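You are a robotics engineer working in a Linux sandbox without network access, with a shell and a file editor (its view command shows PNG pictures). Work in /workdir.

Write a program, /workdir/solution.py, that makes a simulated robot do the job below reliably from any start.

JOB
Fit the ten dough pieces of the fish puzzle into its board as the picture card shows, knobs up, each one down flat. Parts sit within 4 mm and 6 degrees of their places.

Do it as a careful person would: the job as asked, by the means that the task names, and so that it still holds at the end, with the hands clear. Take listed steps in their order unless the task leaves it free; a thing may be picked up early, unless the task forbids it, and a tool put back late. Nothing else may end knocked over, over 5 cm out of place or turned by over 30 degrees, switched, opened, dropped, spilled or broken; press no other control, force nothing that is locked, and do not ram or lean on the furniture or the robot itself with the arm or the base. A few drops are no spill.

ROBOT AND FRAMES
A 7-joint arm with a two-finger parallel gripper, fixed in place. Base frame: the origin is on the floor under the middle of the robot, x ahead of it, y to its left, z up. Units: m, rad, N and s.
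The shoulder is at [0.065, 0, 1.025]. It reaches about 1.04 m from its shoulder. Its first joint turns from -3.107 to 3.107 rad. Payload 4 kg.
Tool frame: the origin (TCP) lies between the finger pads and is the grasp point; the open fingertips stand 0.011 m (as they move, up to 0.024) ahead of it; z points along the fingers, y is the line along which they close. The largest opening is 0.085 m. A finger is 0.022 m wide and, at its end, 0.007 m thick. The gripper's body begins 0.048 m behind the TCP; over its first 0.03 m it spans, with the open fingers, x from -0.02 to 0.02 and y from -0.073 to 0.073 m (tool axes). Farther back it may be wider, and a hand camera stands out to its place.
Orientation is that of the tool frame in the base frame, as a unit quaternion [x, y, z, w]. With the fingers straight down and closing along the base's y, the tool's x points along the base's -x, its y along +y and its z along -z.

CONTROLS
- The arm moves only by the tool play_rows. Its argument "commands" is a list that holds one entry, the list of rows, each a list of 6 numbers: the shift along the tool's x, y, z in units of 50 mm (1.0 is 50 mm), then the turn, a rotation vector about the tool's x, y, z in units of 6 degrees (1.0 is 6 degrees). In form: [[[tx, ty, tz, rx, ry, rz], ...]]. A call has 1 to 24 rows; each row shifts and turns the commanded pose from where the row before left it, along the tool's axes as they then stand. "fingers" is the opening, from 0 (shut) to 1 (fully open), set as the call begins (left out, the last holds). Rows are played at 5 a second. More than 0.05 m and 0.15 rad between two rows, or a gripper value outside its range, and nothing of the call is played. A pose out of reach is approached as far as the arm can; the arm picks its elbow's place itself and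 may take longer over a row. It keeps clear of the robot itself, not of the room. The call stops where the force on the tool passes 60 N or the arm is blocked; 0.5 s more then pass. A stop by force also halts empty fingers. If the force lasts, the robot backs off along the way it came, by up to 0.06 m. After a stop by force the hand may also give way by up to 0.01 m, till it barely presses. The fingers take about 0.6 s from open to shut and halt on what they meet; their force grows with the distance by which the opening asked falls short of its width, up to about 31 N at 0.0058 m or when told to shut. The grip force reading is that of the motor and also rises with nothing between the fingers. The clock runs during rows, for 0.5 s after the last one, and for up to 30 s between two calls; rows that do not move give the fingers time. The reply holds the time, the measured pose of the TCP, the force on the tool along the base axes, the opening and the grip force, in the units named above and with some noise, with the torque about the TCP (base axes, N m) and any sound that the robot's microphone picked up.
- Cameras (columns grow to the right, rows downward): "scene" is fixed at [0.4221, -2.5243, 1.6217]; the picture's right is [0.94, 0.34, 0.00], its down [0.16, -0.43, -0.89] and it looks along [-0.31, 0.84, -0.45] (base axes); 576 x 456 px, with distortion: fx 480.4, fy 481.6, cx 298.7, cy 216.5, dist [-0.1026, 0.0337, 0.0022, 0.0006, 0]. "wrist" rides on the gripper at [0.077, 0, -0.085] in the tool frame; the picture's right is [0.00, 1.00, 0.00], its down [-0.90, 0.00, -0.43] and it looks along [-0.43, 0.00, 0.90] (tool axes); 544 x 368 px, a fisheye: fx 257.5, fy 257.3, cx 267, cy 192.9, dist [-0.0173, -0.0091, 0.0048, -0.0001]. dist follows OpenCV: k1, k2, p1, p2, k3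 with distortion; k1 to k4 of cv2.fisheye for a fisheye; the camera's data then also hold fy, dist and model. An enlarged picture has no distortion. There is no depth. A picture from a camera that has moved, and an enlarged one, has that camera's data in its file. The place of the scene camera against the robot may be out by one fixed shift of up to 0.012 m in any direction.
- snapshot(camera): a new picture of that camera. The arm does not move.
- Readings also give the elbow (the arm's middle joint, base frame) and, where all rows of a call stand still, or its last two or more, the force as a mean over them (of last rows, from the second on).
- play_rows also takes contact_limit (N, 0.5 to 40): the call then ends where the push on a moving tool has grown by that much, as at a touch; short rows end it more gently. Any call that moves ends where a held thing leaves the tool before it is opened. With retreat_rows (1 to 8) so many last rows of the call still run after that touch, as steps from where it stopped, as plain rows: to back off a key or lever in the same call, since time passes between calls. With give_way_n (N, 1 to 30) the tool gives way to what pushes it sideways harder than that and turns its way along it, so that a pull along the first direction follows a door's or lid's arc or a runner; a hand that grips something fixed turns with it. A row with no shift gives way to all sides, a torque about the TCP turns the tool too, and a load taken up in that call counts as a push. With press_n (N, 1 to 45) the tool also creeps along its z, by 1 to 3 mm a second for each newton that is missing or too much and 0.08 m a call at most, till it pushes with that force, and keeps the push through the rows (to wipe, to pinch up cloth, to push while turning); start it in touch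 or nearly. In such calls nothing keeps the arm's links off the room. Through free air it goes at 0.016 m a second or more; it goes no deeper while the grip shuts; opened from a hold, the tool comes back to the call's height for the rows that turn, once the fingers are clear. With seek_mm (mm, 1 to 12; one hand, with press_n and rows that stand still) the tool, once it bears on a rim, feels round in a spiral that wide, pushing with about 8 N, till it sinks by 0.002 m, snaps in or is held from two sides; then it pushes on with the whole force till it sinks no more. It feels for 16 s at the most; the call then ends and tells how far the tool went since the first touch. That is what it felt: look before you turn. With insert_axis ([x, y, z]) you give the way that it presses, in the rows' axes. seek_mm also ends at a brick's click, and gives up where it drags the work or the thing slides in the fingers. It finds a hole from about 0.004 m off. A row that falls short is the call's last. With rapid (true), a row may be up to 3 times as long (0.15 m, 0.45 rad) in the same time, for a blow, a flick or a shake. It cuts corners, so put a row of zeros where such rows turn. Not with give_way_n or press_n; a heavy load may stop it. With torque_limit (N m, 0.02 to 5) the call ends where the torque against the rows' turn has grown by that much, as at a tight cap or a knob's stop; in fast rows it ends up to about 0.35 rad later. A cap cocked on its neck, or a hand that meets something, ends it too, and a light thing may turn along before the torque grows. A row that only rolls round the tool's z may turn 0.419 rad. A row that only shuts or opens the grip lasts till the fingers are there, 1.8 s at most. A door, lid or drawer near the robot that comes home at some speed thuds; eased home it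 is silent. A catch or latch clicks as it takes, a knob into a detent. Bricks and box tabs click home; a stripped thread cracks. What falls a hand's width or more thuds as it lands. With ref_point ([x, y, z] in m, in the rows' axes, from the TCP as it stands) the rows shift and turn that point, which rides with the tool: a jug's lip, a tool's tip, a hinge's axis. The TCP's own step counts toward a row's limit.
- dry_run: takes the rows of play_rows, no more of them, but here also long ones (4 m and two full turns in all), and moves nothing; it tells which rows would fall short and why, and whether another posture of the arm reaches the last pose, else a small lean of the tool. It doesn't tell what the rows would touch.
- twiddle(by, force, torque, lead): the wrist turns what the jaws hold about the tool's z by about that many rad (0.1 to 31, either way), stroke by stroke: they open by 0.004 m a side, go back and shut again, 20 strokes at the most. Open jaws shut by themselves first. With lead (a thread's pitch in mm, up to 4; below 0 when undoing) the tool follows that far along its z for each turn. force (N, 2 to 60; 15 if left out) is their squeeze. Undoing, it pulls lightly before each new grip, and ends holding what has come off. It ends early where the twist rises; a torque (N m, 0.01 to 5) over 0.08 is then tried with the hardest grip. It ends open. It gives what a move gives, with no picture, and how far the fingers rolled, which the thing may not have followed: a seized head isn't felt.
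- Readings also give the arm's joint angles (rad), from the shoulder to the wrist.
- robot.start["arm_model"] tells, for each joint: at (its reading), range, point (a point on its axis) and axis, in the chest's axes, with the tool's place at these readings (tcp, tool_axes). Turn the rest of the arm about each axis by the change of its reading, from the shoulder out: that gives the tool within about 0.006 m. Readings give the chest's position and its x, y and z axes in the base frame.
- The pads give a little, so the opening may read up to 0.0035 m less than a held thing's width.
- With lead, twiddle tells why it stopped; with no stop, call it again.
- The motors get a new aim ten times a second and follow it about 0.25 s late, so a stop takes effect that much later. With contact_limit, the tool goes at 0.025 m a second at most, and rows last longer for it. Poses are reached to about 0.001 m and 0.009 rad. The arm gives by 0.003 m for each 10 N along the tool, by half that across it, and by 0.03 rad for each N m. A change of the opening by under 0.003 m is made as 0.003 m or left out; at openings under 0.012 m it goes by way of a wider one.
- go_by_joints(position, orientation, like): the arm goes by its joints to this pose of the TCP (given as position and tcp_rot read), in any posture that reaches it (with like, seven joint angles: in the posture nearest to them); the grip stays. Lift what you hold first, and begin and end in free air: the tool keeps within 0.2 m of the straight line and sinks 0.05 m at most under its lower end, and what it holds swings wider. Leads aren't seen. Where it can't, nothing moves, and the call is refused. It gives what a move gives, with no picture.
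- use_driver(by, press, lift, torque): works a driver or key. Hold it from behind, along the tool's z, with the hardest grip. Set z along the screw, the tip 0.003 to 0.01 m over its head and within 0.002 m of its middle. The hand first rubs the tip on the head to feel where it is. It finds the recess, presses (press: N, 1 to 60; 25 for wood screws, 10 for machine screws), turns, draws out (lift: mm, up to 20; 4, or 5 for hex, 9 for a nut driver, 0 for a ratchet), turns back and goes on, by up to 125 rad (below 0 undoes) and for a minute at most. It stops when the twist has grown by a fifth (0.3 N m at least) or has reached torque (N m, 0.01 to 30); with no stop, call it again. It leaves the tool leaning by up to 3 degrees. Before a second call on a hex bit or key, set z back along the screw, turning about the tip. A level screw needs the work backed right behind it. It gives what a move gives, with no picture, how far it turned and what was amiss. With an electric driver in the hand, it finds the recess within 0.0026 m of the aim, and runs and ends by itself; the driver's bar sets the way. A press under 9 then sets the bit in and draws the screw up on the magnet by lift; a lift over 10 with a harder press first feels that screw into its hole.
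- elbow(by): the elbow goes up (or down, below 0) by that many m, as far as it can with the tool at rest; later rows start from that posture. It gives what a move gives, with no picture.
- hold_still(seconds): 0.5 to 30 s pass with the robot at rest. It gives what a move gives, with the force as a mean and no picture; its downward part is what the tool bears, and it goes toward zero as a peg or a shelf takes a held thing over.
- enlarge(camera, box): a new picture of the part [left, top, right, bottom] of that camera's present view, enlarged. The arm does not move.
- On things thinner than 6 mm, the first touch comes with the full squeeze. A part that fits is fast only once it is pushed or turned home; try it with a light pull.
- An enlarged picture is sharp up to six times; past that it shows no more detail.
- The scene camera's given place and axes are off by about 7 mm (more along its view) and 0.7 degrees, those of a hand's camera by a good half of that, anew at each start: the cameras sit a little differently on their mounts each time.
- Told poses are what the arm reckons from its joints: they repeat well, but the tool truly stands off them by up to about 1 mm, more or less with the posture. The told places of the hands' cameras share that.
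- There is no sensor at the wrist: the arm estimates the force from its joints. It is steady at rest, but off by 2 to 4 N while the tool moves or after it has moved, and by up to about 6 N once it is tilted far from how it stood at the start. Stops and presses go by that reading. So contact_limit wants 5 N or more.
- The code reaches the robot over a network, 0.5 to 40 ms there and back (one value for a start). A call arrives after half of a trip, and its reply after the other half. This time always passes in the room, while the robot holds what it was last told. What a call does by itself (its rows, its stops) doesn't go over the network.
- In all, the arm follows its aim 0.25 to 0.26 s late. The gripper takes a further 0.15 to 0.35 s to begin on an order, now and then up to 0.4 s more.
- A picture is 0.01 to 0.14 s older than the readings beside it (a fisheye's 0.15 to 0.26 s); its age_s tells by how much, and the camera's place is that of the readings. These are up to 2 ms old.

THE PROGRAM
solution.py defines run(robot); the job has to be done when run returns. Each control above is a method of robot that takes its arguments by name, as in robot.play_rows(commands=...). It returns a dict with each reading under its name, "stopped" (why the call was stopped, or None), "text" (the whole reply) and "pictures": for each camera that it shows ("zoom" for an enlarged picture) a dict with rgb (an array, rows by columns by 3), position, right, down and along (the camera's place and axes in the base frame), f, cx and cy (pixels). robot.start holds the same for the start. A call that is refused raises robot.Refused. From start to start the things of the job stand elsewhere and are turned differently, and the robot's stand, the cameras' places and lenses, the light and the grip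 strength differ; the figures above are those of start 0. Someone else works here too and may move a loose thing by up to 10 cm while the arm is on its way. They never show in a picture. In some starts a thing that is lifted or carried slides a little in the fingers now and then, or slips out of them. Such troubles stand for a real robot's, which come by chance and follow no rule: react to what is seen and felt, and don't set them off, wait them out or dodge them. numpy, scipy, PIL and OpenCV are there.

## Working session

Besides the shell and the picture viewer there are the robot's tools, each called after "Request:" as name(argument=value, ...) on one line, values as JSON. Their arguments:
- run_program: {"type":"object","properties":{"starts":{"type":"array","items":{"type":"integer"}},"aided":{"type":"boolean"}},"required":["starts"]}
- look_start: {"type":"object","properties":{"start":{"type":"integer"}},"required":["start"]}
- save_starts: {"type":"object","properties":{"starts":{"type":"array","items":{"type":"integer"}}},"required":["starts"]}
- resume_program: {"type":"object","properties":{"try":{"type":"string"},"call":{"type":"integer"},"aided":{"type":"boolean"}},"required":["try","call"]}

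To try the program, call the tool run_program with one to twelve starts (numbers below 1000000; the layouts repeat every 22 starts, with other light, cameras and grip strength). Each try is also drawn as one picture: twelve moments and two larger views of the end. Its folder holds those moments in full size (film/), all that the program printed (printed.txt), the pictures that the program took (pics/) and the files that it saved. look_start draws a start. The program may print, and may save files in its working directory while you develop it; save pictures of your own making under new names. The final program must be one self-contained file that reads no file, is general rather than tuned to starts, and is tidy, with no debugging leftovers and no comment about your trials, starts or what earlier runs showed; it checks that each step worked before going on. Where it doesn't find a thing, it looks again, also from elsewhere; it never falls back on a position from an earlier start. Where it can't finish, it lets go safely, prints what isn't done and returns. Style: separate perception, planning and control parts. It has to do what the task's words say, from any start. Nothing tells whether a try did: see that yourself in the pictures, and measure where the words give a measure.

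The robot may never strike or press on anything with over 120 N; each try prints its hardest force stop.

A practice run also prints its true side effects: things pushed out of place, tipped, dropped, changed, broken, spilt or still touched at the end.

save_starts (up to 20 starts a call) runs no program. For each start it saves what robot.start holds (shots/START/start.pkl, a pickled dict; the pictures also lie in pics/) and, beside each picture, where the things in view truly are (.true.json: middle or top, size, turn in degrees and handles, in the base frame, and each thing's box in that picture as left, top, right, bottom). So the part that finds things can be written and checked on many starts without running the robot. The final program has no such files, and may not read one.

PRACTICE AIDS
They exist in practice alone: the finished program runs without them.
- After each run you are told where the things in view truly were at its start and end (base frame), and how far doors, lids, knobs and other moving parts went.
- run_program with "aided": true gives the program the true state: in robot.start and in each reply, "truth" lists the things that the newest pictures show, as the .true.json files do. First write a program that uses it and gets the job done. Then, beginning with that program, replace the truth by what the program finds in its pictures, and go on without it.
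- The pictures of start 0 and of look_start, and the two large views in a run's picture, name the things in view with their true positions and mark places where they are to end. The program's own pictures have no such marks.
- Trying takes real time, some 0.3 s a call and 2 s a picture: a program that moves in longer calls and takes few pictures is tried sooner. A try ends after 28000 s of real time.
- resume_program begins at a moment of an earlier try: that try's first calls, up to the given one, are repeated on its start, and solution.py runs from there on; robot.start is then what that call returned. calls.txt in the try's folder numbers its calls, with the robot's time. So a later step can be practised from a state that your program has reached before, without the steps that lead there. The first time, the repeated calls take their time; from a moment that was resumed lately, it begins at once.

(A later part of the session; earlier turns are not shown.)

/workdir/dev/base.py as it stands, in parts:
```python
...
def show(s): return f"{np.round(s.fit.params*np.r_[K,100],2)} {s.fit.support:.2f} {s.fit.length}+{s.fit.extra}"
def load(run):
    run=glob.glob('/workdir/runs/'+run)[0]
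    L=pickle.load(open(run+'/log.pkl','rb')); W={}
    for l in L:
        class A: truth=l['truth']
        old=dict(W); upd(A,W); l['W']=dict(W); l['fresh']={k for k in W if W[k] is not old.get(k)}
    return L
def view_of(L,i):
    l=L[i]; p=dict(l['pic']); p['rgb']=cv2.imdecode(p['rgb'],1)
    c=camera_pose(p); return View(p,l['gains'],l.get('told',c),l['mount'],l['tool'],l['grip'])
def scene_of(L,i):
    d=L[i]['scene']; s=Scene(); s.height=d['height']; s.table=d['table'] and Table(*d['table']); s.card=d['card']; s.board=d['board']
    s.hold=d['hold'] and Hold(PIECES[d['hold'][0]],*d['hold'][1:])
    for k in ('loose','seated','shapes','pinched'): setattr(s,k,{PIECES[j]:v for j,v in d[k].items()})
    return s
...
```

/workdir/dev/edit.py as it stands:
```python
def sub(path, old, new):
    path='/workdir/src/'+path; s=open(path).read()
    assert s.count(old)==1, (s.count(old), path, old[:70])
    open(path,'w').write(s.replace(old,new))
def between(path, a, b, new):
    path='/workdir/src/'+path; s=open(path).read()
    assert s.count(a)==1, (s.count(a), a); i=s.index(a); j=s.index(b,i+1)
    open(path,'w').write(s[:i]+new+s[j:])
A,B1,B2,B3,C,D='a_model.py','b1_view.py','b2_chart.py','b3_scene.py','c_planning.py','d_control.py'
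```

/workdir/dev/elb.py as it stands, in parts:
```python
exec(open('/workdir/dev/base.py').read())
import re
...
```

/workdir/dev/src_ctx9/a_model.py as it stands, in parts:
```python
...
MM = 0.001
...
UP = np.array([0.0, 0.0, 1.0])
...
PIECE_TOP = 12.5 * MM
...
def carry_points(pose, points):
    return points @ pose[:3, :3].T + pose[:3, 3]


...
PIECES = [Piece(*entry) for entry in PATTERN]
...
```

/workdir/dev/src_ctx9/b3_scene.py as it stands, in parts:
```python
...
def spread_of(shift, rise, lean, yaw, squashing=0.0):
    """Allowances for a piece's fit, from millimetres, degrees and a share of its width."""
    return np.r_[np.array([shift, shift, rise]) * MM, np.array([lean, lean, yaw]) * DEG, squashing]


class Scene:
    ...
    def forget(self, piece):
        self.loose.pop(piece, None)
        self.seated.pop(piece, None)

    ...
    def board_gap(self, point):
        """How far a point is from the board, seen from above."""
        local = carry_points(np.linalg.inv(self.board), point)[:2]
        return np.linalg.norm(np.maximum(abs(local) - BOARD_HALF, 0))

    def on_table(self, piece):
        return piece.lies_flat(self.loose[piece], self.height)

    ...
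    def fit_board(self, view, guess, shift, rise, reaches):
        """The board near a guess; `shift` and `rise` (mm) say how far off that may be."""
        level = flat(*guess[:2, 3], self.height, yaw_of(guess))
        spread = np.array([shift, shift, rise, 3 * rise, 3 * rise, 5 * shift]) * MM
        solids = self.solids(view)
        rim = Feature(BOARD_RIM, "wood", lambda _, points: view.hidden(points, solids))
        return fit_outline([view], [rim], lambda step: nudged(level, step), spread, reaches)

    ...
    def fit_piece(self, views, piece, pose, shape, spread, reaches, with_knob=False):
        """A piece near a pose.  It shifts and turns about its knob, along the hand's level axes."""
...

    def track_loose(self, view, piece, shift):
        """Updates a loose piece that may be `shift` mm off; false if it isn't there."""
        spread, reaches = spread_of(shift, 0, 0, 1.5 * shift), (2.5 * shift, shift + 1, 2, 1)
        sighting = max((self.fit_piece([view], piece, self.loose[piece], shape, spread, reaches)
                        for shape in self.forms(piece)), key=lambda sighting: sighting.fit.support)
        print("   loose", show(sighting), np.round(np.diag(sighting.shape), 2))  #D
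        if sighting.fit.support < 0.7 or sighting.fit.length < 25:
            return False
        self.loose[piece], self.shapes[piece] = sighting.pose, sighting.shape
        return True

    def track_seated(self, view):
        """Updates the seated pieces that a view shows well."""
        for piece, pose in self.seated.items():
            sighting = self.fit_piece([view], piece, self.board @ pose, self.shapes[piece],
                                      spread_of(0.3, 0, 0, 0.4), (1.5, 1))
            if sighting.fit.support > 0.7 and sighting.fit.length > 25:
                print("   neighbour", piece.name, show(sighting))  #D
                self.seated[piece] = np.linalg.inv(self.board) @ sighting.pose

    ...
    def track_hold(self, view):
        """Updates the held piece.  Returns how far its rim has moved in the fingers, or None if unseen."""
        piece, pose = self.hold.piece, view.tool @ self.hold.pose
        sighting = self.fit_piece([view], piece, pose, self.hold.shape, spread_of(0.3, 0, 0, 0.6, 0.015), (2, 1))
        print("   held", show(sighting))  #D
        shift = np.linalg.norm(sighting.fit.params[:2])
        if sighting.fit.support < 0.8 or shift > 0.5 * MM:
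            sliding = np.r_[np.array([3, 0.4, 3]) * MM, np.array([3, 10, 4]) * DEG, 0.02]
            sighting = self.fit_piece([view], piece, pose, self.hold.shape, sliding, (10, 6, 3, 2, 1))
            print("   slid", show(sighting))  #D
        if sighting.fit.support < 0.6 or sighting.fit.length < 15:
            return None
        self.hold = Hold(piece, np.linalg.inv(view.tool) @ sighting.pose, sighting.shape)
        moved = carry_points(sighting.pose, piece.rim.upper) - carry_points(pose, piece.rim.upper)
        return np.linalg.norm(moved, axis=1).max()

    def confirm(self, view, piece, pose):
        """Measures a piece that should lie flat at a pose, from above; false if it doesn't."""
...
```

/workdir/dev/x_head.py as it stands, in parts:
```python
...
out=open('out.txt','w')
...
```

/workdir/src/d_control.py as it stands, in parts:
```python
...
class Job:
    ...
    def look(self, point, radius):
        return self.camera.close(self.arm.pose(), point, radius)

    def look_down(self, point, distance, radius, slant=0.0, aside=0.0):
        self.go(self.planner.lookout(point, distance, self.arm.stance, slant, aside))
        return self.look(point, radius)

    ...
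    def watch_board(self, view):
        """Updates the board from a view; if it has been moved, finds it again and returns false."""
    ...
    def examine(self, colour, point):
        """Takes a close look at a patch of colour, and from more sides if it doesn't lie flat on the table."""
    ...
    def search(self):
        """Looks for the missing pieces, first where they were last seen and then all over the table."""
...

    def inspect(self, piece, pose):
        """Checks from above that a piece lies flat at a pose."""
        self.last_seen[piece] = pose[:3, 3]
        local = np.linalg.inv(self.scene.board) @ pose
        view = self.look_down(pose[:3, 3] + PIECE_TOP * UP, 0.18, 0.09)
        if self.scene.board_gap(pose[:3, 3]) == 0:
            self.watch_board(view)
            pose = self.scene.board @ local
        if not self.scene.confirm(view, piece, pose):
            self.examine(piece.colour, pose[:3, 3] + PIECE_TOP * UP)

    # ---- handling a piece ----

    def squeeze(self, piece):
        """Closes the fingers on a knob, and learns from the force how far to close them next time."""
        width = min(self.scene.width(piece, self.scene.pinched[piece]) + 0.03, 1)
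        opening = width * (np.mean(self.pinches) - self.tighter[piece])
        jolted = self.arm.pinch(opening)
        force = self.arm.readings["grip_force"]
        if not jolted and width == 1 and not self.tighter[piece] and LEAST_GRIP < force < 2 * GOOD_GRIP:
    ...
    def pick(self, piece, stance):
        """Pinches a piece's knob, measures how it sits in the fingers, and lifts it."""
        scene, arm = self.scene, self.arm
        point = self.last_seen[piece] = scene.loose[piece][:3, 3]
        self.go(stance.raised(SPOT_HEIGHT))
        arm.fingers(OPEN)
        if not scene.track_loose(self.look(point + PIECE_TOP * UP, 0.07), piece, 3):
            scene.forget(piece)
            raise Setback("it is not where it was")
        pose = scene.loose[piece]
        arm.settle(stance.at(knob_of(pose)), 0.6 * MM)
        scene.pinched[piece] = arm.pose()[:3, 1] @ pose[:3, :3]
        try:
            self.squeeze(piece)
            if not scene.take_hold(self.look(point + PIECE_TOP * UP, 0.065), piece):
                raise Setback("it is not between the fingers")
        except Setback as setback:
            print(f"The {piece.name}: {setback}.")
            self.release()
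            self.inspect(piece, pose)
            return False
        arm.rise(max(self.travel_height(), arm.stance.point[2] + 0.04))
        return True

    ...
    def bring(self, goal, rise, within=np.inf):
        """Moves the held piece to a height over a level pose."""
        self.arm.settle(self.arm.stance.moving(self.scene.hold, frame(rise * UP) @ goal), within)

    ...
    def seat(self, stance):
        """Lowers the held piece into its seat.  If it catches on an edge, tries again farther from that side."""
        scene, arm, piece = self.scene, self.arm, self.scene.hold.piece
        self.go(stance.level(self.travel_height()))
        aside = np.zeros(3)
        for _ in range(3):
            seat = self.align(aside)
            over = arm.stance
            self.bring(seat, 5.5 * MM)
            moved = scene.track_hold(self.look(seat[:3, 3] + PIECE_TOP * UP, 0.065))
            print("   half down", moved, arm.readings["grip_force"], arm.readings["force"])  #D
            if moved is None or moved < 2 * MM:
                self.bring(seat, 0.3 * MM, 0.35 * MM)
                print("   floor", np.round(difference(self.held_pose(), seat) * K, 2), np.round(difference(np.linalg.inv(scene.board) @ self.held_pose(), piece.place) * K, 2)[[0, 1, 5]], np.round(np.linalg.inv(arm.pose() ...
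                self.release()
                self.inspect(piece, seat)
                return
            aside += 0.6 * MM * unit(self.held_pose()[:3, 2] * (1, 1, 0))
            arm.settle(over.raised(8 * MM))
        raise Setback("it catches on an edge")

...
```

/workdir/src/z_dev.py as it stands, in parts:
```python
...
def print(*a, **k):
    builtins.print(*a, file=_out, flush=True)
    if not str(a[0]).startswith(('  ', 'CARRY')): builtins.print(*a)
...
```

```bash
cd /workdir; cat dev/e38.py; for f in 34 35 36 37; do echo "== $f"; grep -n "variant\|VAR\|for .* in\|#" dev/e$f.py | head -8 | cut -c1-200; done; cat dev/ev4.py | head -30
```

```text
ASKS=(10.1,10.6,11.0,11.4)
def run(robot):
    J=Job(robot); A=J.arm; pl=J.planner; S=J.scene; rng=np.random.default_rng(int(robot.start['pictures']['wrist']['rgb'].sum()))
    J.find_work(); J.calibrate(); J.search()
    f=lambda mm: float(mm*MM/FULL_OPENING)
    def rest(sec,**k):
        A.readings=r=robot.play_rows(commands=[[[0]*6]*round(5*sec)],**k)
        return '%s%.1f/%.1f'%('STOP%s:'%r['stopped'].split('row ')[1].split(':')[0] if r['stopped'] else '',r['grip_width']*1e3,r['grip_force'])
    for i,p in enumerate(PIECES):
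        order=[*rng.permutation(4),*rng.permutation(4)]
        for turned,m in zip((0,-25,25,-50,50,-75,75,10,-10),order):
            if p not in S.loose: break
            pose=S.loose[p]; a=pl.facing(knob_of(pose),turned*DEG,16*DEG)
            if not pl.strain(a)<8: continue
            try:
                J.go(a.raised(SPOT_HEIGHT)); A.fingers(OPEN)
                if not S.track_loose(J.look(pose[:3,3]+PIECE_TOP*UP,0.07),p,3): break
                pose=S.loose[p]; a=a.at(knob_of(pose)); A.settle(a,0.6*MM); line=S.pinched[p]=A.pose()[:3,1]@pose[:3,:3]; w0=S.width(p,line)
            except Setback: continue
            rs=[rest(0.2,fingers=f(ASKS[m])),rest(3.6)]; lift='-'
            if 0:
                try:
                    if S.take_hold(J.look(pose[:3,3]+PIECE_TOP*UP,0.065),p):
                        A.rise(a.point[2]+0.02); up=A.stance
                        A.follow([up._replace(yaw=up.yaw+0.3).at(up.point+(0.03,0,0.02)),up],20*MM,4.5*DEG); A.rest(3)
                        mv=S.track_hold(J.look(J.held_pose()[:3,3],0.075)); lift='lost' if mv is None else '%.1f'%(mv*1e3)
                        rs.append('%.1f/%.1f'%(A.opening()*1e3,A.readings['grip_force'])); A.settle(a)
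                except Setback: lift='fell'
            for _ in range(3):
                try: J.release(); J.inspect(p,pose); break
                except Setback: pass
            w=S.width(p,line)
            log(i,ASKS[m],'%.2f %.2f'%(w0,w),lift,*rs)
            if w<0.96: break
== 34
8:    for r,tilt in ((0.42,8),(0.6,24),(0.8,32)):
13:        for by in (30,50,-70,-30,40):
== 35
8:    for i,p in enumerate(PIECES):
9:        for turned in (0,-25,25,-50,50,-75,75,10)[:6]:
20:            if 'STOP' in ''.join(rs): rs+=[rest(0.4) for _ in range(3)]+[rest(3.0),rest(3.0)]
21:            for _ in range(3):
== 36
9:    for i,p in enumerate(PIECES):
12:        for turned,m in zip((0,-25,25,-50,50,-75,75,10,-10),order):
30:            for _ in range(3):
== 37
9:    for i,p in enumerate(PIECES):
11:        for turned,m in zip((0,-25,25,-50,50,-75,75,10,-10),order):
29:            for _ in range(3):
import glob,sys,numpy as np,collections
for d in sorted(glob.glob('runs/'+sys.argv[1])):
    G=collections.defaultdict(list)
    for l in open(d+'/out.txt'):
        w=l.split(); G[w[1]].append(w)
    print(d)
    for k in sorted(G):
        g=G[k]; ev=[w for w in g if 'STOP' in ' '.join(w) or float(w[3])<float(w[2])-0.035]; ok=[w for w in g if w not in ev]
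        rd=lambda w,j:[float(x) for x in w[j].split('/')]
        print(' ',k,'events %d/%d'%(len(ev),len(g)),'first',np.round(np.mean([rd(w,5) for w in ok],0),1),'steady',np.round(np.mean([rd(w,6) for w in ok],0),1),' '.join(w[4] for w in ok))
```

```bash
cd /workdir; grep -n "rest(" dev/e36.py dev/e37.py dev/e35.py | cut -c1-230; for r in 066 067 068; do python dev/ev4.py "$r*" 2>&1 | cut -c1-110; done | head -60; grep -l "fingers" dev/e*.py | tr '\n' ' '
```

```text
dev/e36.py:6:    def rest(sec,**k):
dev/e36.py:21:            rs=[rest(0.2,fingers=f(ASKS[m])),rest(3.6)]; lift='-'
dev/e36.py:26:                        A.follow([up._replace(yaw=up.yaw+0.3).at(up.point+(0.03,0,0.02)),up],20*MM,4.5*DEG); A.rest(3)
dev/e37.py:6:    def rest(sec,**k):
dev/e37.py:20:            rs=[rest(0.2,fingers=f(ASKS[m])),rest(3.6)]; lift='-'
dev/e37.py:25:                        A.follow([up._replace(yaw=up.yaw+0.3).at(up.point+(0.03,0,0.02)),up],20*MM,4.5*DEG); A.rest(3)
dev/e35.py:5:    def rest(sec,**k):
dev/e35.py:19:            rs=[rest(0.2,fingers=f(ask)),rest(3.0)]
dev/e35.py:20:            if 'STOP' in ''.join(rs): rs+=[rest(0.4) for _ in range(3)]+[rest(3.0),rest(3.0)]
runs/066_start30
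  10.8 events 2/7 first [12.4  6.2] steady [11.7  4.2] 0.2 fell 0.1 0.2 0.1
  11.5 events 0/3 first [12.4  4.4] steady [12.   3.2] 0.0 0.1 0.0
  11.9 events 1/6 first [13.1  3.7] steady [12.2  1.9] fell 0.0 0.0 0.1 0.0
  12.3 events 6/9 first [13.3  3.3] steady [12.7  1.4] fell 0.0 0.0
runs/066_start31
  10.8 events 4/5 first [12.2  7.1] steady [11.8  5.9] fell
  11.5 events 2/13 first [12.8  4.9] steady [12.4  3. ] 0.0 0.1 0.0 0.0 0.1 0.0 0.2 0.0 0.1 0.0 0.0
  11.9 events 6/12 first [13.   4.1] steady [12.5  2.2] 0.0 0.1 0.5 0.1 0.0 0.1
  12.3 events 1/11 first [13.3  3.1] steady [12.9  1.7] 0.0 0.0 0.0 fell fell 0.1 0.2 0.0 0.2 fell
runs/066_start38
  10.8 events 2/4 first [12.2  8.4] steady [11.6  5.2] 0.1 0.2
  11.5 events 0/5 first [12.7  5.7] steady [12.   3.2] 0.0 0.1 0.0 0.1 0.0
  11.9 events 4/8 first [12.7  3.3] steady [12.4  2.5] 0.1 0.0 0.2 fell
  12.3 events 3/10 first [13.   3.4] steady [12.7  1.8] 0.0 0.1 0.2 0.2 0.0 0.0 0.0
  return _methods._mean(a, axis=axis, dtype=dtype,
  ret = ret.dtype.type(ret / rcount)
runs/067_start27
  10.7 events 2/6 first [12.2  7.9] steady [11.6  5.1] - - - -
  11.1 events 0/8 first [12.5  5.3] steady [12.   3.4] - - - - - - - -
  11.5 events 3/7 first [12.6  4.5] steady [12.2  3.2] - - - -
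  11.75 events 5/5 first nan steady nan 
runs/067_start29
  10.7 events 2/12 first [12.3  6.3] steady [11.8  4.2] - - - - - - - - - -
  11.1 events 2/12 first [12.5  5.7] steady [12.1  3.4] - - - - - - - - - -
  11.5 events 0/8 first [12.6  4.6] steady [12.2  2.6] - - - - - - - -
  11.75 events 4/10 first [12.9  3.6] steady [12.4  2.3] - - - - - -
runs/067_start30
  10.7 events 4/8 first [12.1  9.1] steady [11.6  4.3] - - - -
  11.1 events 1/10 first [12.4  5.9] steady [11.7  3.9] - - - - - - - - -
  11.5 events 0/7 first [12.6  4.9] steady [12.  3.] - - - - - - -
  11.75 events 2/6 first [12.9  3.2] steady [12.2  2. ] - - - -
runs/067_start31
  10.7 events 7/10 first [12.3  7.3] steady [11.8  5.1] - - -
  11.1 events 0/3 first [12.4  4.6] steady [12.2  3.3] - - -
  11.5 events 1/6 first [12.6  4.8] steady [12.2  3.4] - - - - -
  11.75 events 2/3 first [12.9  5. ] steady [12.2  2.5] -
runs/067_start34
  10.7 events 2/9 first [12.7  7.1] steady [11.7  4.1] - - - - - - -
  11.1 events 0/8 first [12.6  4.9] steady [12.1  3.3] - - - - - - - -
  11.5 events 2/12 first [12.8  4.3] steady [12.4  2.7] - - - - - - - - - -
  11.75 events 7/13 first [12.8  3.8] steady [12.5  2.5] - - - - - -
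runs/067_start38
  10.7 events 3/5 first [12.2  8.3] steady [11.6  5.4] - -
  11.1 events 0/4 first [12.2  5.9] steady [11.7  3.7] - - - -
  11.5 events 2/7 first [12.3  5.6] steady [11.8  3.6] - - - - -
  11.75 events 3/5 first [12.6  3.8] steady [12.4  2.6] - -
runs/068_start35
  10.1 events 0/11 first [12.4  6.7] steady [11.7  4.3] - - - - - - - - - - -
  10.6 events 2/13 first [12.7  5.7] steady [12.   3.5] - - - - - - - - - - -
  11.0 events 3/12 first [12.8  5. ] steady [12.1  3. ] - - - - - - - - -
  11.4 events 1/10 first [12.8  4.1] steady [12.3  2.5] - - - - - - - - -
runs/068_start36
  10.1 events 0/15 first [12.2  6. ] steady [11.6  4.1] - - - - - - - - - - - - - - -
  10.6 events 0/11 first [12.8  5.6] steady [11.9  3.5] - - - - - - - - - - -
  11.0 events 4/11 first [12.9  4.9] steady [11.9  3.2] - - - - - - -
  11.4 events 2/13 first [13.3  3.6] steady [12.1  2.4] - - - - - - - - - - -
runs/068_start43
dev/e10.py dev/e11.py dev/e12.py dev/e13.py dev/e14.py dev/e15.py dev/e16.py dev/e17.py dev/e18.py dev/e19.py dev/e20.py dev/e22.py dev/e23.py dev/e24.py dev/e25.py dev/e27.py dev/e28.py dev/e29.py dev/e3.py dev/e30.py dev/e35.py dev/e36.py dev/e37.py dev/e38.py dev/e6.py dev/e7.py dev/e8.py dev/e9.py 
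```

```bash
cd /workdir; cat > dev/jolt.py <<'EOF'
import glob,sys,re,collections
T=collections.defaultdict(lambda:[0,0]); Pn=collections.defaultdict(lambda:[0,0]); N=collections.defaultdict(lambda:[0,0])
for pat in sys.argv[1:]:
  for d in sorted(glob.glob('runs/'+pat)):
    try: txt=open(d+'/out.txt').read()
    except: continue
    jolted=set()
    for blk in txt.split('CARRY ')[1:]:
        head=blk.split('\n')[0].split(); name=' '.join(head[:-5]); tilt=int(head[-4])
        m=re.search(r'   loose .*?\n(.*?)(pick call|inspect call|$)',blk,re.S)
        if not m or ('pinch' not in m.group(1) and 'STOP' not in m.group(1)): continue
        seg=m.group(1); j='STOP' in seg or any(float(x)>11 for x in re.findall(r'pinch \S+ \S+ (\S+)',seg))
        if name not in jolted:
            for D,k in ((T,tilt),(Pn,name)): D[k][0]+=j; D[k][1]+=1
        N[name in jolted][0]+=j; N[name in jolted][1]+=1
        if j: jolted.add(name)
for D in (T,Pn,N): print({k:'%d/%d'%tuple(v) for k,v in sorted(D.items())})
EOF
python dev/jolt.py '04[0-9]_*' '05[0-9]_*' '06[0-4]_*' '070*'
```

```text
{-10: '1/11', 0: '4/35', 8: '17/174', 16: '18/382', 24: '4/55', 32: '4/34', 40: '0/4'}
{'blue lower front': '7/65', 'blue top fin': '4/67', 'green rear': '6/87', 'orange lower tail': '9/70', 'orange upper middle': '4/64', 'pink lower middle': '5/68', 'purple upper tail': '3/65', 'red belly fin': '3/66', 'red upper front': '5/65', 'yellow head': '2/78'}
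{False: '48/695', True: '40/128'}
```

```bash
cd /workdir; cat > /tmp/d4.py <<'EOF'
import glob,sys,re
for pat in sys.argv[1:]:
  for d in sorted(glob.glob('runs/'+pat)):
    txt=open(d+'/out.txt').read()
    for m in re.finditer(r'pic (\d+) seat .*\n   held (\[.*\]) (\S+) (\d+)\S*\n   slid (\[.*\]) (\S+) (\d+)\S*\n   half down (\S+)',txt):
        mv=m.group(8)
        if mv=='None' or float(mv)>0.002: print(d[5:],m.group(1),'rigid',m.group(3),m.group(4),'slid',m.group(6),m.group(7),re.sub(r'\s+',' ',m.group(5)),mv[:6])
EOF
python /tmp/d4.py '051*' '063*' '070*'
```

```text
051_start23 97 rigid 0.59 44 slid 0.89 74 [-0.27 0.07 2.08 1.04 -8.38 0.16 -0.7 ] 0.0074
051_start23 105 rigid 0.25 21 slid 0.31 30 [ 0.51 -0.08 -0.69 -1.14 -1.41 -2.04 0.53] None
051_start26 79 rigid 0.64 59 slid 0.77 72 [-1.43 -0.08 1.36 -1.2 -3.93 -2.14 0.23] 0.0041
051_start26 82 rigid 0.66 61 slid 0.86 79 [-1.1 -0.05 0.72 -0.9 -4.43 -2.03 0.39] 0.0037
051_start28 91 rigid 0.64 28 slid 0.96 82 [-0.27 -0.04 -0.39 -1.25 11.68 -0.7 -0.85] 0.0065
051_start30 30 rigid 0.90 97 slid 0.97 103 [-1.06 -0.01 -0.83 -1.18 0.81 -0.24 0.41] 0.0023
051_start30 87 rigid 0.33 25 slid 0.50 50 [ 2.19 0.04 -0.97 -0.07 -0.62 1.67 0.81] None
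051_start30 108 rigid 0.60 46 slid 0.60 46 [ 0.69 0.02 -2.48 1.17 -1.49 -0.37 0.45] None
063_start33 61 rigid 0.61 44 slid 0.83 57 [ 1.34 -0.02 -0.07 -0.07 5.61 -0.9 -0.26] 0.0035
063_start35 84 rigid 0.64 34 slid 0.88 43 [-0.07 0.05 -1.06 1.69 0.77 -0.52 0.53] 0.0023
063_start37 80 rigid 0.42 16 slid 1.00 65 [-0.42 -0.1 -0.54 -2.27 5.31 5.02 0.31] 0.0046
063_start38 79 rigid 0.68 34 slid 0.88 44 [ 0.14 0.02 -0.26 0.66 -2.71 0.77 0.3 ] 0.0021
063_start39 59 rigid 0.78 54 slid 0.80 70 [ 1.65 0.04 -1.2 -0.17 0.77 0.23 1.13] 0.0022
063_start39 62 rigid 0.75 59 slid 0.82 80 [ 2.47 -0. -1.78 0.11 1.23 0.26 1.07] 0.0033
063_start39 65 rigid 0.57 36 slid 0.74 67 [ 2.09 0.07 -1.22 0.19 1.48 0.21 1.52] 0.0027
063_start39 98 rigid 0.78 57 slid 0.76 62 [-1.52 -0.02 -0. -0.49 -4.11 -0.55 -0.34] 0.0028
063_start40 82 rigid 0.68 50 slid 0.89 84 [ 1.75 0.07 -0.99 0.42 1.7 0.22 0.13] 0.0022
063_start40 85 rigid 0.72 41 slid 0.93 87 [ 2.9 0.07 -2.23 0.5 3.57 -0. -0.22] 0.0043
063_start41 37 rigid 0.93 113 slid 0.98 118 [-0.96 0. 1.54 -0.58 -4.01 -1.75 1.24] 0.0041
063_start41 40 rigid 0.34 42 slid 1.00 121 [-0.5 0.07 -0.25 0.04 -5.75 -1.93 0.9 ] 0.0035
063_start41 43 rigid 0.98 119 slid 0.99 121 [-0.99 -0. -0.06 -0.02 -5.76 -1.58 -0.06] 0.0036
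063_start41 95 rigid 0.37 32 slid 0.71 60 [ 0.32 0.04 -0.83 0.52 -4.53 2.94 0.3 ] 0.0046
063_start41 100 rigid 0.20 22 slid 1.00 121 [-0.26 -0.03 0.16 -1.7 -9.94 0.59 0.91] 0.0064
063_start41 105 rigid 0.67 81 slid 1.00 122 [-0.33 0.07 -0.1 1. -3.81 2.99 0.33] 0.0035
063_start41 112 rigid 0.50 41 slid 0.97 106 [ 0.18 0.05 0.79 0.65 -2.5 0.73 1.44] 0.0031
063_start41 115 rigid 0.51 41 slid 0.93 94 [ 0.24 -0.01 1.02 0.4 -2.44 1.34 0.8 ] 0.0034
063_start41 118 rigid 0.79 77 slid 0.98 100 [ 0.04 -0.03 0.78 0.48 -1.87 1.06 0.53] 0.0025
063_start41 125 rigid 0.51 53 slid 0.98 98 [-0.4 -0.03 0.83 -0.04 -5.82 1.43 0.6 ] 0.0048
063_start41 134 rigid 0.55 43 slid 0.61 50 [ 1.01 0.13 -0.93 0.17 -1.09 -0.53 0.32] 0.0021
063_start41 137 rigid 0.60 38 slid 0.60 43 [ 0.5 0.04 -1.08 0.76 -0.8 0.43 0.56] None
063_start42 75 rigid 0.24 13 slid 0.92 67 [ 1.78 0.08 2.27 2.52 14.12 0.85 -0.74] 0.0099
063_start42 89 rigid 0.61 23 slid 0.92 33 [ 0.61 -0.05 0.23 -0.48 -0.54 2.13 0.17] 0.0021
063_start43 83 rigid 0.25 16 slid 0.97 33 [-1.49 -0.02 -1.63 0.4 5.69 -0.3 0.15] 0.0047
063_start43 86 rigid 0.15 11 slid 0.84 67 [ 3.07 -0.14 1.41 -0.29 -6.54 0.34 -0.19] 0.0061
063_start43 89 rigid 0.75 50 slid 0.79 62 [ 1.3 -0.05 -0.24 0.07 -3.59 -1.58 0.12] 0.0033
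063_start45 85 rigid 0.69 40 slid 1.00 77 [ 0.92 0.03 -0.3 0.5 6.01 -0.55 -0.35] 0.0039
063_start45 110 rigid 0.80 70 slid 0.84 74 [-0.25 -0.02 1.46 -0.93 -2.43 -1.41 0.79] 0.0032
070_start34 94 rigid 0.63 27 slid 0.39 26 [ 0.54 -0. 0.36 -0.08 -0.72 1.05 -0.17] None
070_start34 101 rigid 0.49 23 slid 0.51 23 [-0.14 0.02 -0.3 0.21 -0.3 -0.22 0.14] None
070_start35 45 rigid 0.70 31 slid 0.80 37 [ 1.72 -0.03 0.32 -0.27 4.74 -0.76 -0.82] 0.0028
070_start35 78 rigid 0.29 20 slid 0.92 82 [ -1.21 0.13 2.16 2.02 -14.41 -0.22 0.43] 0.0104
070_start35 86 rigid 0.59 33 slid 0.95 55 [ 1.08 -0.03 -1.71 -0.77 3.56 0.54 0.92] 0.0040
070_start41 73 rigid 0.62 41 slid 0.63 48 [ 1.99 -0.03 -0.87 -0.2 2.93 -0.66 -0.66] 0.0026
070_start41 76 rigid 0.59 41 slid 0.62 47 [ 2.07 -0.01 -0.57 0.19 2.73 -0.18 -0.92] 0.0021
070_start41 79 rigid 0.52 40 slid 0.64 49 [ 1.99 -0.04 -0.58 -0.16 3.11 -0.26 -0.84] 0.0022
```

```bash
cd /workdir; python - <<'EOF'
exec(open('dev/edit.py').read())
between(B3,"    def track_loose(self, view, piece, shift):","    def track_seated(",'''    def track_loose(self, view, piece):
        """Updates a loose piece; false if it isn't there.  On the board, shade may hide more of its outline."""
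        sighting = self.fit_piece([view], piece, self.loose[piece], self.shapes[piece],
                                  spread_of(3, 0, 0, 4.5), (7.5, 4, 2, 1))
        print("   loose", show(sighting), np.round(np.diag(sighting.shape), 2))  #D
        if sighting.fit.support < (0.7 if self.on_table(piece) else 0.55) or sighting.fit.length < 25:
            return False
        self.loose[piece] = sighting.pose
        return True

''')
sub(D,"0.07), piece, 3):","0.07), piece):")
sub(B3,'''Returns how far its rim has moved in the fingers, or None if unseen."""''','''Returns how far any part of its rim has been pushed up, or None if unseen."""''')
sub(B3,'''            sighting = self.fit_piece([view], piece, pose, self.hold.shape, sliding, (10, 6, 3, 2, 1))
''','''            rough = self.fit_piece([view], piece, pose, self.hold.shape, sliding, (10, 6, 3, 2))
            sighting = self.fit_piece([view], piece, rough.pose, rough.shape, sliding, (4, 3, 2, 1), with_knob=True)
''')
sub(B3,'''print("   slid", show(sighting))  #D''','''print("   slid", show(rough), np.round(sighting.fit.params * np.r_[K, 100], 1), round(sighting.fit.support, 2), sighting.fit.extra)  #D''')
sub(B3,'''        moved = carry_points(sighting.pose, piece.rim.upper) - carry_points(pose, piece.rim.upper)
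        return np.linalg.norm(moved, axis=1).max()
''','''        return (carry_points(sighting.pose, piece.rim.upper) - carry_points(pose, piece.rim.upper))[:, 2].max()
''')
sub(D,'''            over = arm.stance
            self.bring(seat, 5.5 * MM)
            moved = scene.track_hold(self.look(seat[:3, 3] + PIECE_TOP * UP, 0.065))
            print("   half down", moved, arm.readings["grip_force"], arm.readings["force"])  #D
            if moved is None or moved < 2 * MM:
''','''            over, hold = arm.stance, scene.hold
            self.bring(seat, 5.5 * MM)
            lifted = scene.track_hold(self.look(seat[:3, 3] + PIECE_TOP * UP, 0.065))
            print("   half down", lifted, arm.readings["grip_force"], arm.readings["force"])  #D
            if lifted is None or lifted < 1.8 * MM:
                scene.hold = hold    # it was seen better above the board's shade
''')
between(D,"    def inspect(self, piece, pose):","    # ---- handling a piece ----",'''    def inspect(self, piece, pose):
        """Checks from above that a piece lies flat at a pose."""
        scene = self.scene
        scene.forget(piece)
        scene.loose[piece], self.last_seen[piece] = pose, pose[:3, 3]
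        local = np.linalg.inv(scene.board) @ pose
        view = self.look_down(pose[:3, 3] + PIECE_TOP * UP, 0.18, 0.09)
        if scene.board_gap(pose[:3, 3]) == 0:
            self.watch_board(view)
            pose = scene.board @ local
        if not scene.confirm(view, piece, pose):
            self.examine(piece.colour, pose[:3, 3] + PIECE_TOP * UP)

''')
EOF
cat > /tmp/d5.py <<'EOF'
exec(open('/workdir/dev/base.py').read())
import builtins
np.set_printoptions(precision=1)
print=lambda *a,**k: None
# half-down pictures: new lift measure; inspect pictures: board jump with and without the presumed piece
for pat in sys.argv[1:]:
  for d in sorted(glob.glob('/workdir/runs/'+pat)):
    run=d.split('/')[-1]; L=load(run); out=[]; jumps=[]
    for i,l in enumerate(L[:-1]):
        S=scene_of(L,i)
        if l['tag']=='seat':
            v=view_of(L,i); k=PIECES.index(S.hold.piece); r=S.track_hold(v); t=l['W'].get((k,'t'))
            if r is None or r>1.2*MM or t['tilt']>2: out.append((i,r and round(r*1e3,1),t['tilt']))
        if l['tag']=='inspect' and L[i-1]['tag']=='seat':
            v=view_of(L,i); P=scene_of(L,i-1).hold.piece; b=S.board
            a=S.fit_board(v,b,1.5,0.7,(4,2,1)); S.loose[P]=b@P.place; c=S.fit_board(v,b,1.5,0.7,(4,2,1))
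            jumps.append((np.linalg.norm(a.params[:2])*1e3,np.linalg.norm(c.params[:2])*1e3,a.support,c.support,c.length))
    jumps=np.array(jumps); builtins.print(run,out); builtins.print('  jump before',jumps[:,0],'after',jumps[:,1],'min support',jumps[:,2].min().round(2),jumps[:,3].min().round(2),jumps[:,4].min())
EOF
python /tmp/d5.py '070*'
```

```text
070_start34 [(65, 0.0, 3), (94, None, 3)]
  jump before [0.4 0.3 0.3 0.2 0.5 0.3 0.3 0.3 0.8 2.2] after [0.4 0.3 0.3 0.2 0.5 0.3 0.3 0.3 0.3 0.6] min support 0.59 0.75 78.0
070_start35 [(45, 5.4, 3), (78, 11.1, 17), (86, 1.7, 5)]
  jump before [0.2 0.1 0.1 0.5 0.1 0.3 0.3 0.3 0.3 0.3] after [0.2 0.1 0.1 0.5 0.1 0.3 0.3 0.3 0.3 0.3] min support 0.56 0.93 77.0
070_start38 []
  jump before [0.5 0.2 0.4 0.3 0.6 0.1 0.5 0.  0.5 1.3] after [0.5 0.2 0.4 0.3 0.6 0.1 0.5 0.  0.5 0.5] min support 0.53 0.74 62.0
070_start41 [(79, -1.5, 3)]
  jump before [0.2 0.5 0.3 0.2 0.2 0.5 0.2 0.4 0.5 0.4 0.2] after [0.2 0.5 0.3 0.2 0.2 0.5 0.3 0.4 0.5 0.4 0.2] min support 0.56 0.82 50.0
```

```bash
cd /workdir; sed -i 's/lifted < 1.8 \* MM/lifted < 1.5 * MM/' src/d_control.py; dev/build.sh; cat dev/fin.py | head -30
```

```text
2021 solution.py
exec(open('dev/base.py').read())
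for d in sorted(glob.glob('runs/'+sys.argv[1])):
    L=load(d.split('/')[-1]); T=[l['truth'] for l in L if l['truth'] and sum(t['name']=='puzzle piece' for t in l['truth'])==10 and l['tag']=='check_board']
    if not T: print(d,'no final view'); continue
    T=T[-1]; B=truth_pose([t for t in T if t['name']=='puzzle board'][0]); P=[t for t in T if t['name']=='puzzle piece']; o=[]
    for p,t,c in zip(PIECES,P,np.load('dev/centres.npy')):
        q=np.linalg.inv(B)@truth_pose(t)@flat(*-c,0,0); e=difference(q,p.place); o.append([np.hypot(*e[:2])*1e3,abs(e[5])/DEG,e[2]*1e3,t.get('tilt',0)])
    o=np.array(o); print(d[5:],'off',np.round(o[:,0],1),'deg',o[:,1].max().round(1),'z',o[:,2].min().round(1),o[:,2].max().round(1),'tilt',o[:,3].max(),o[:,3].argmax())
```

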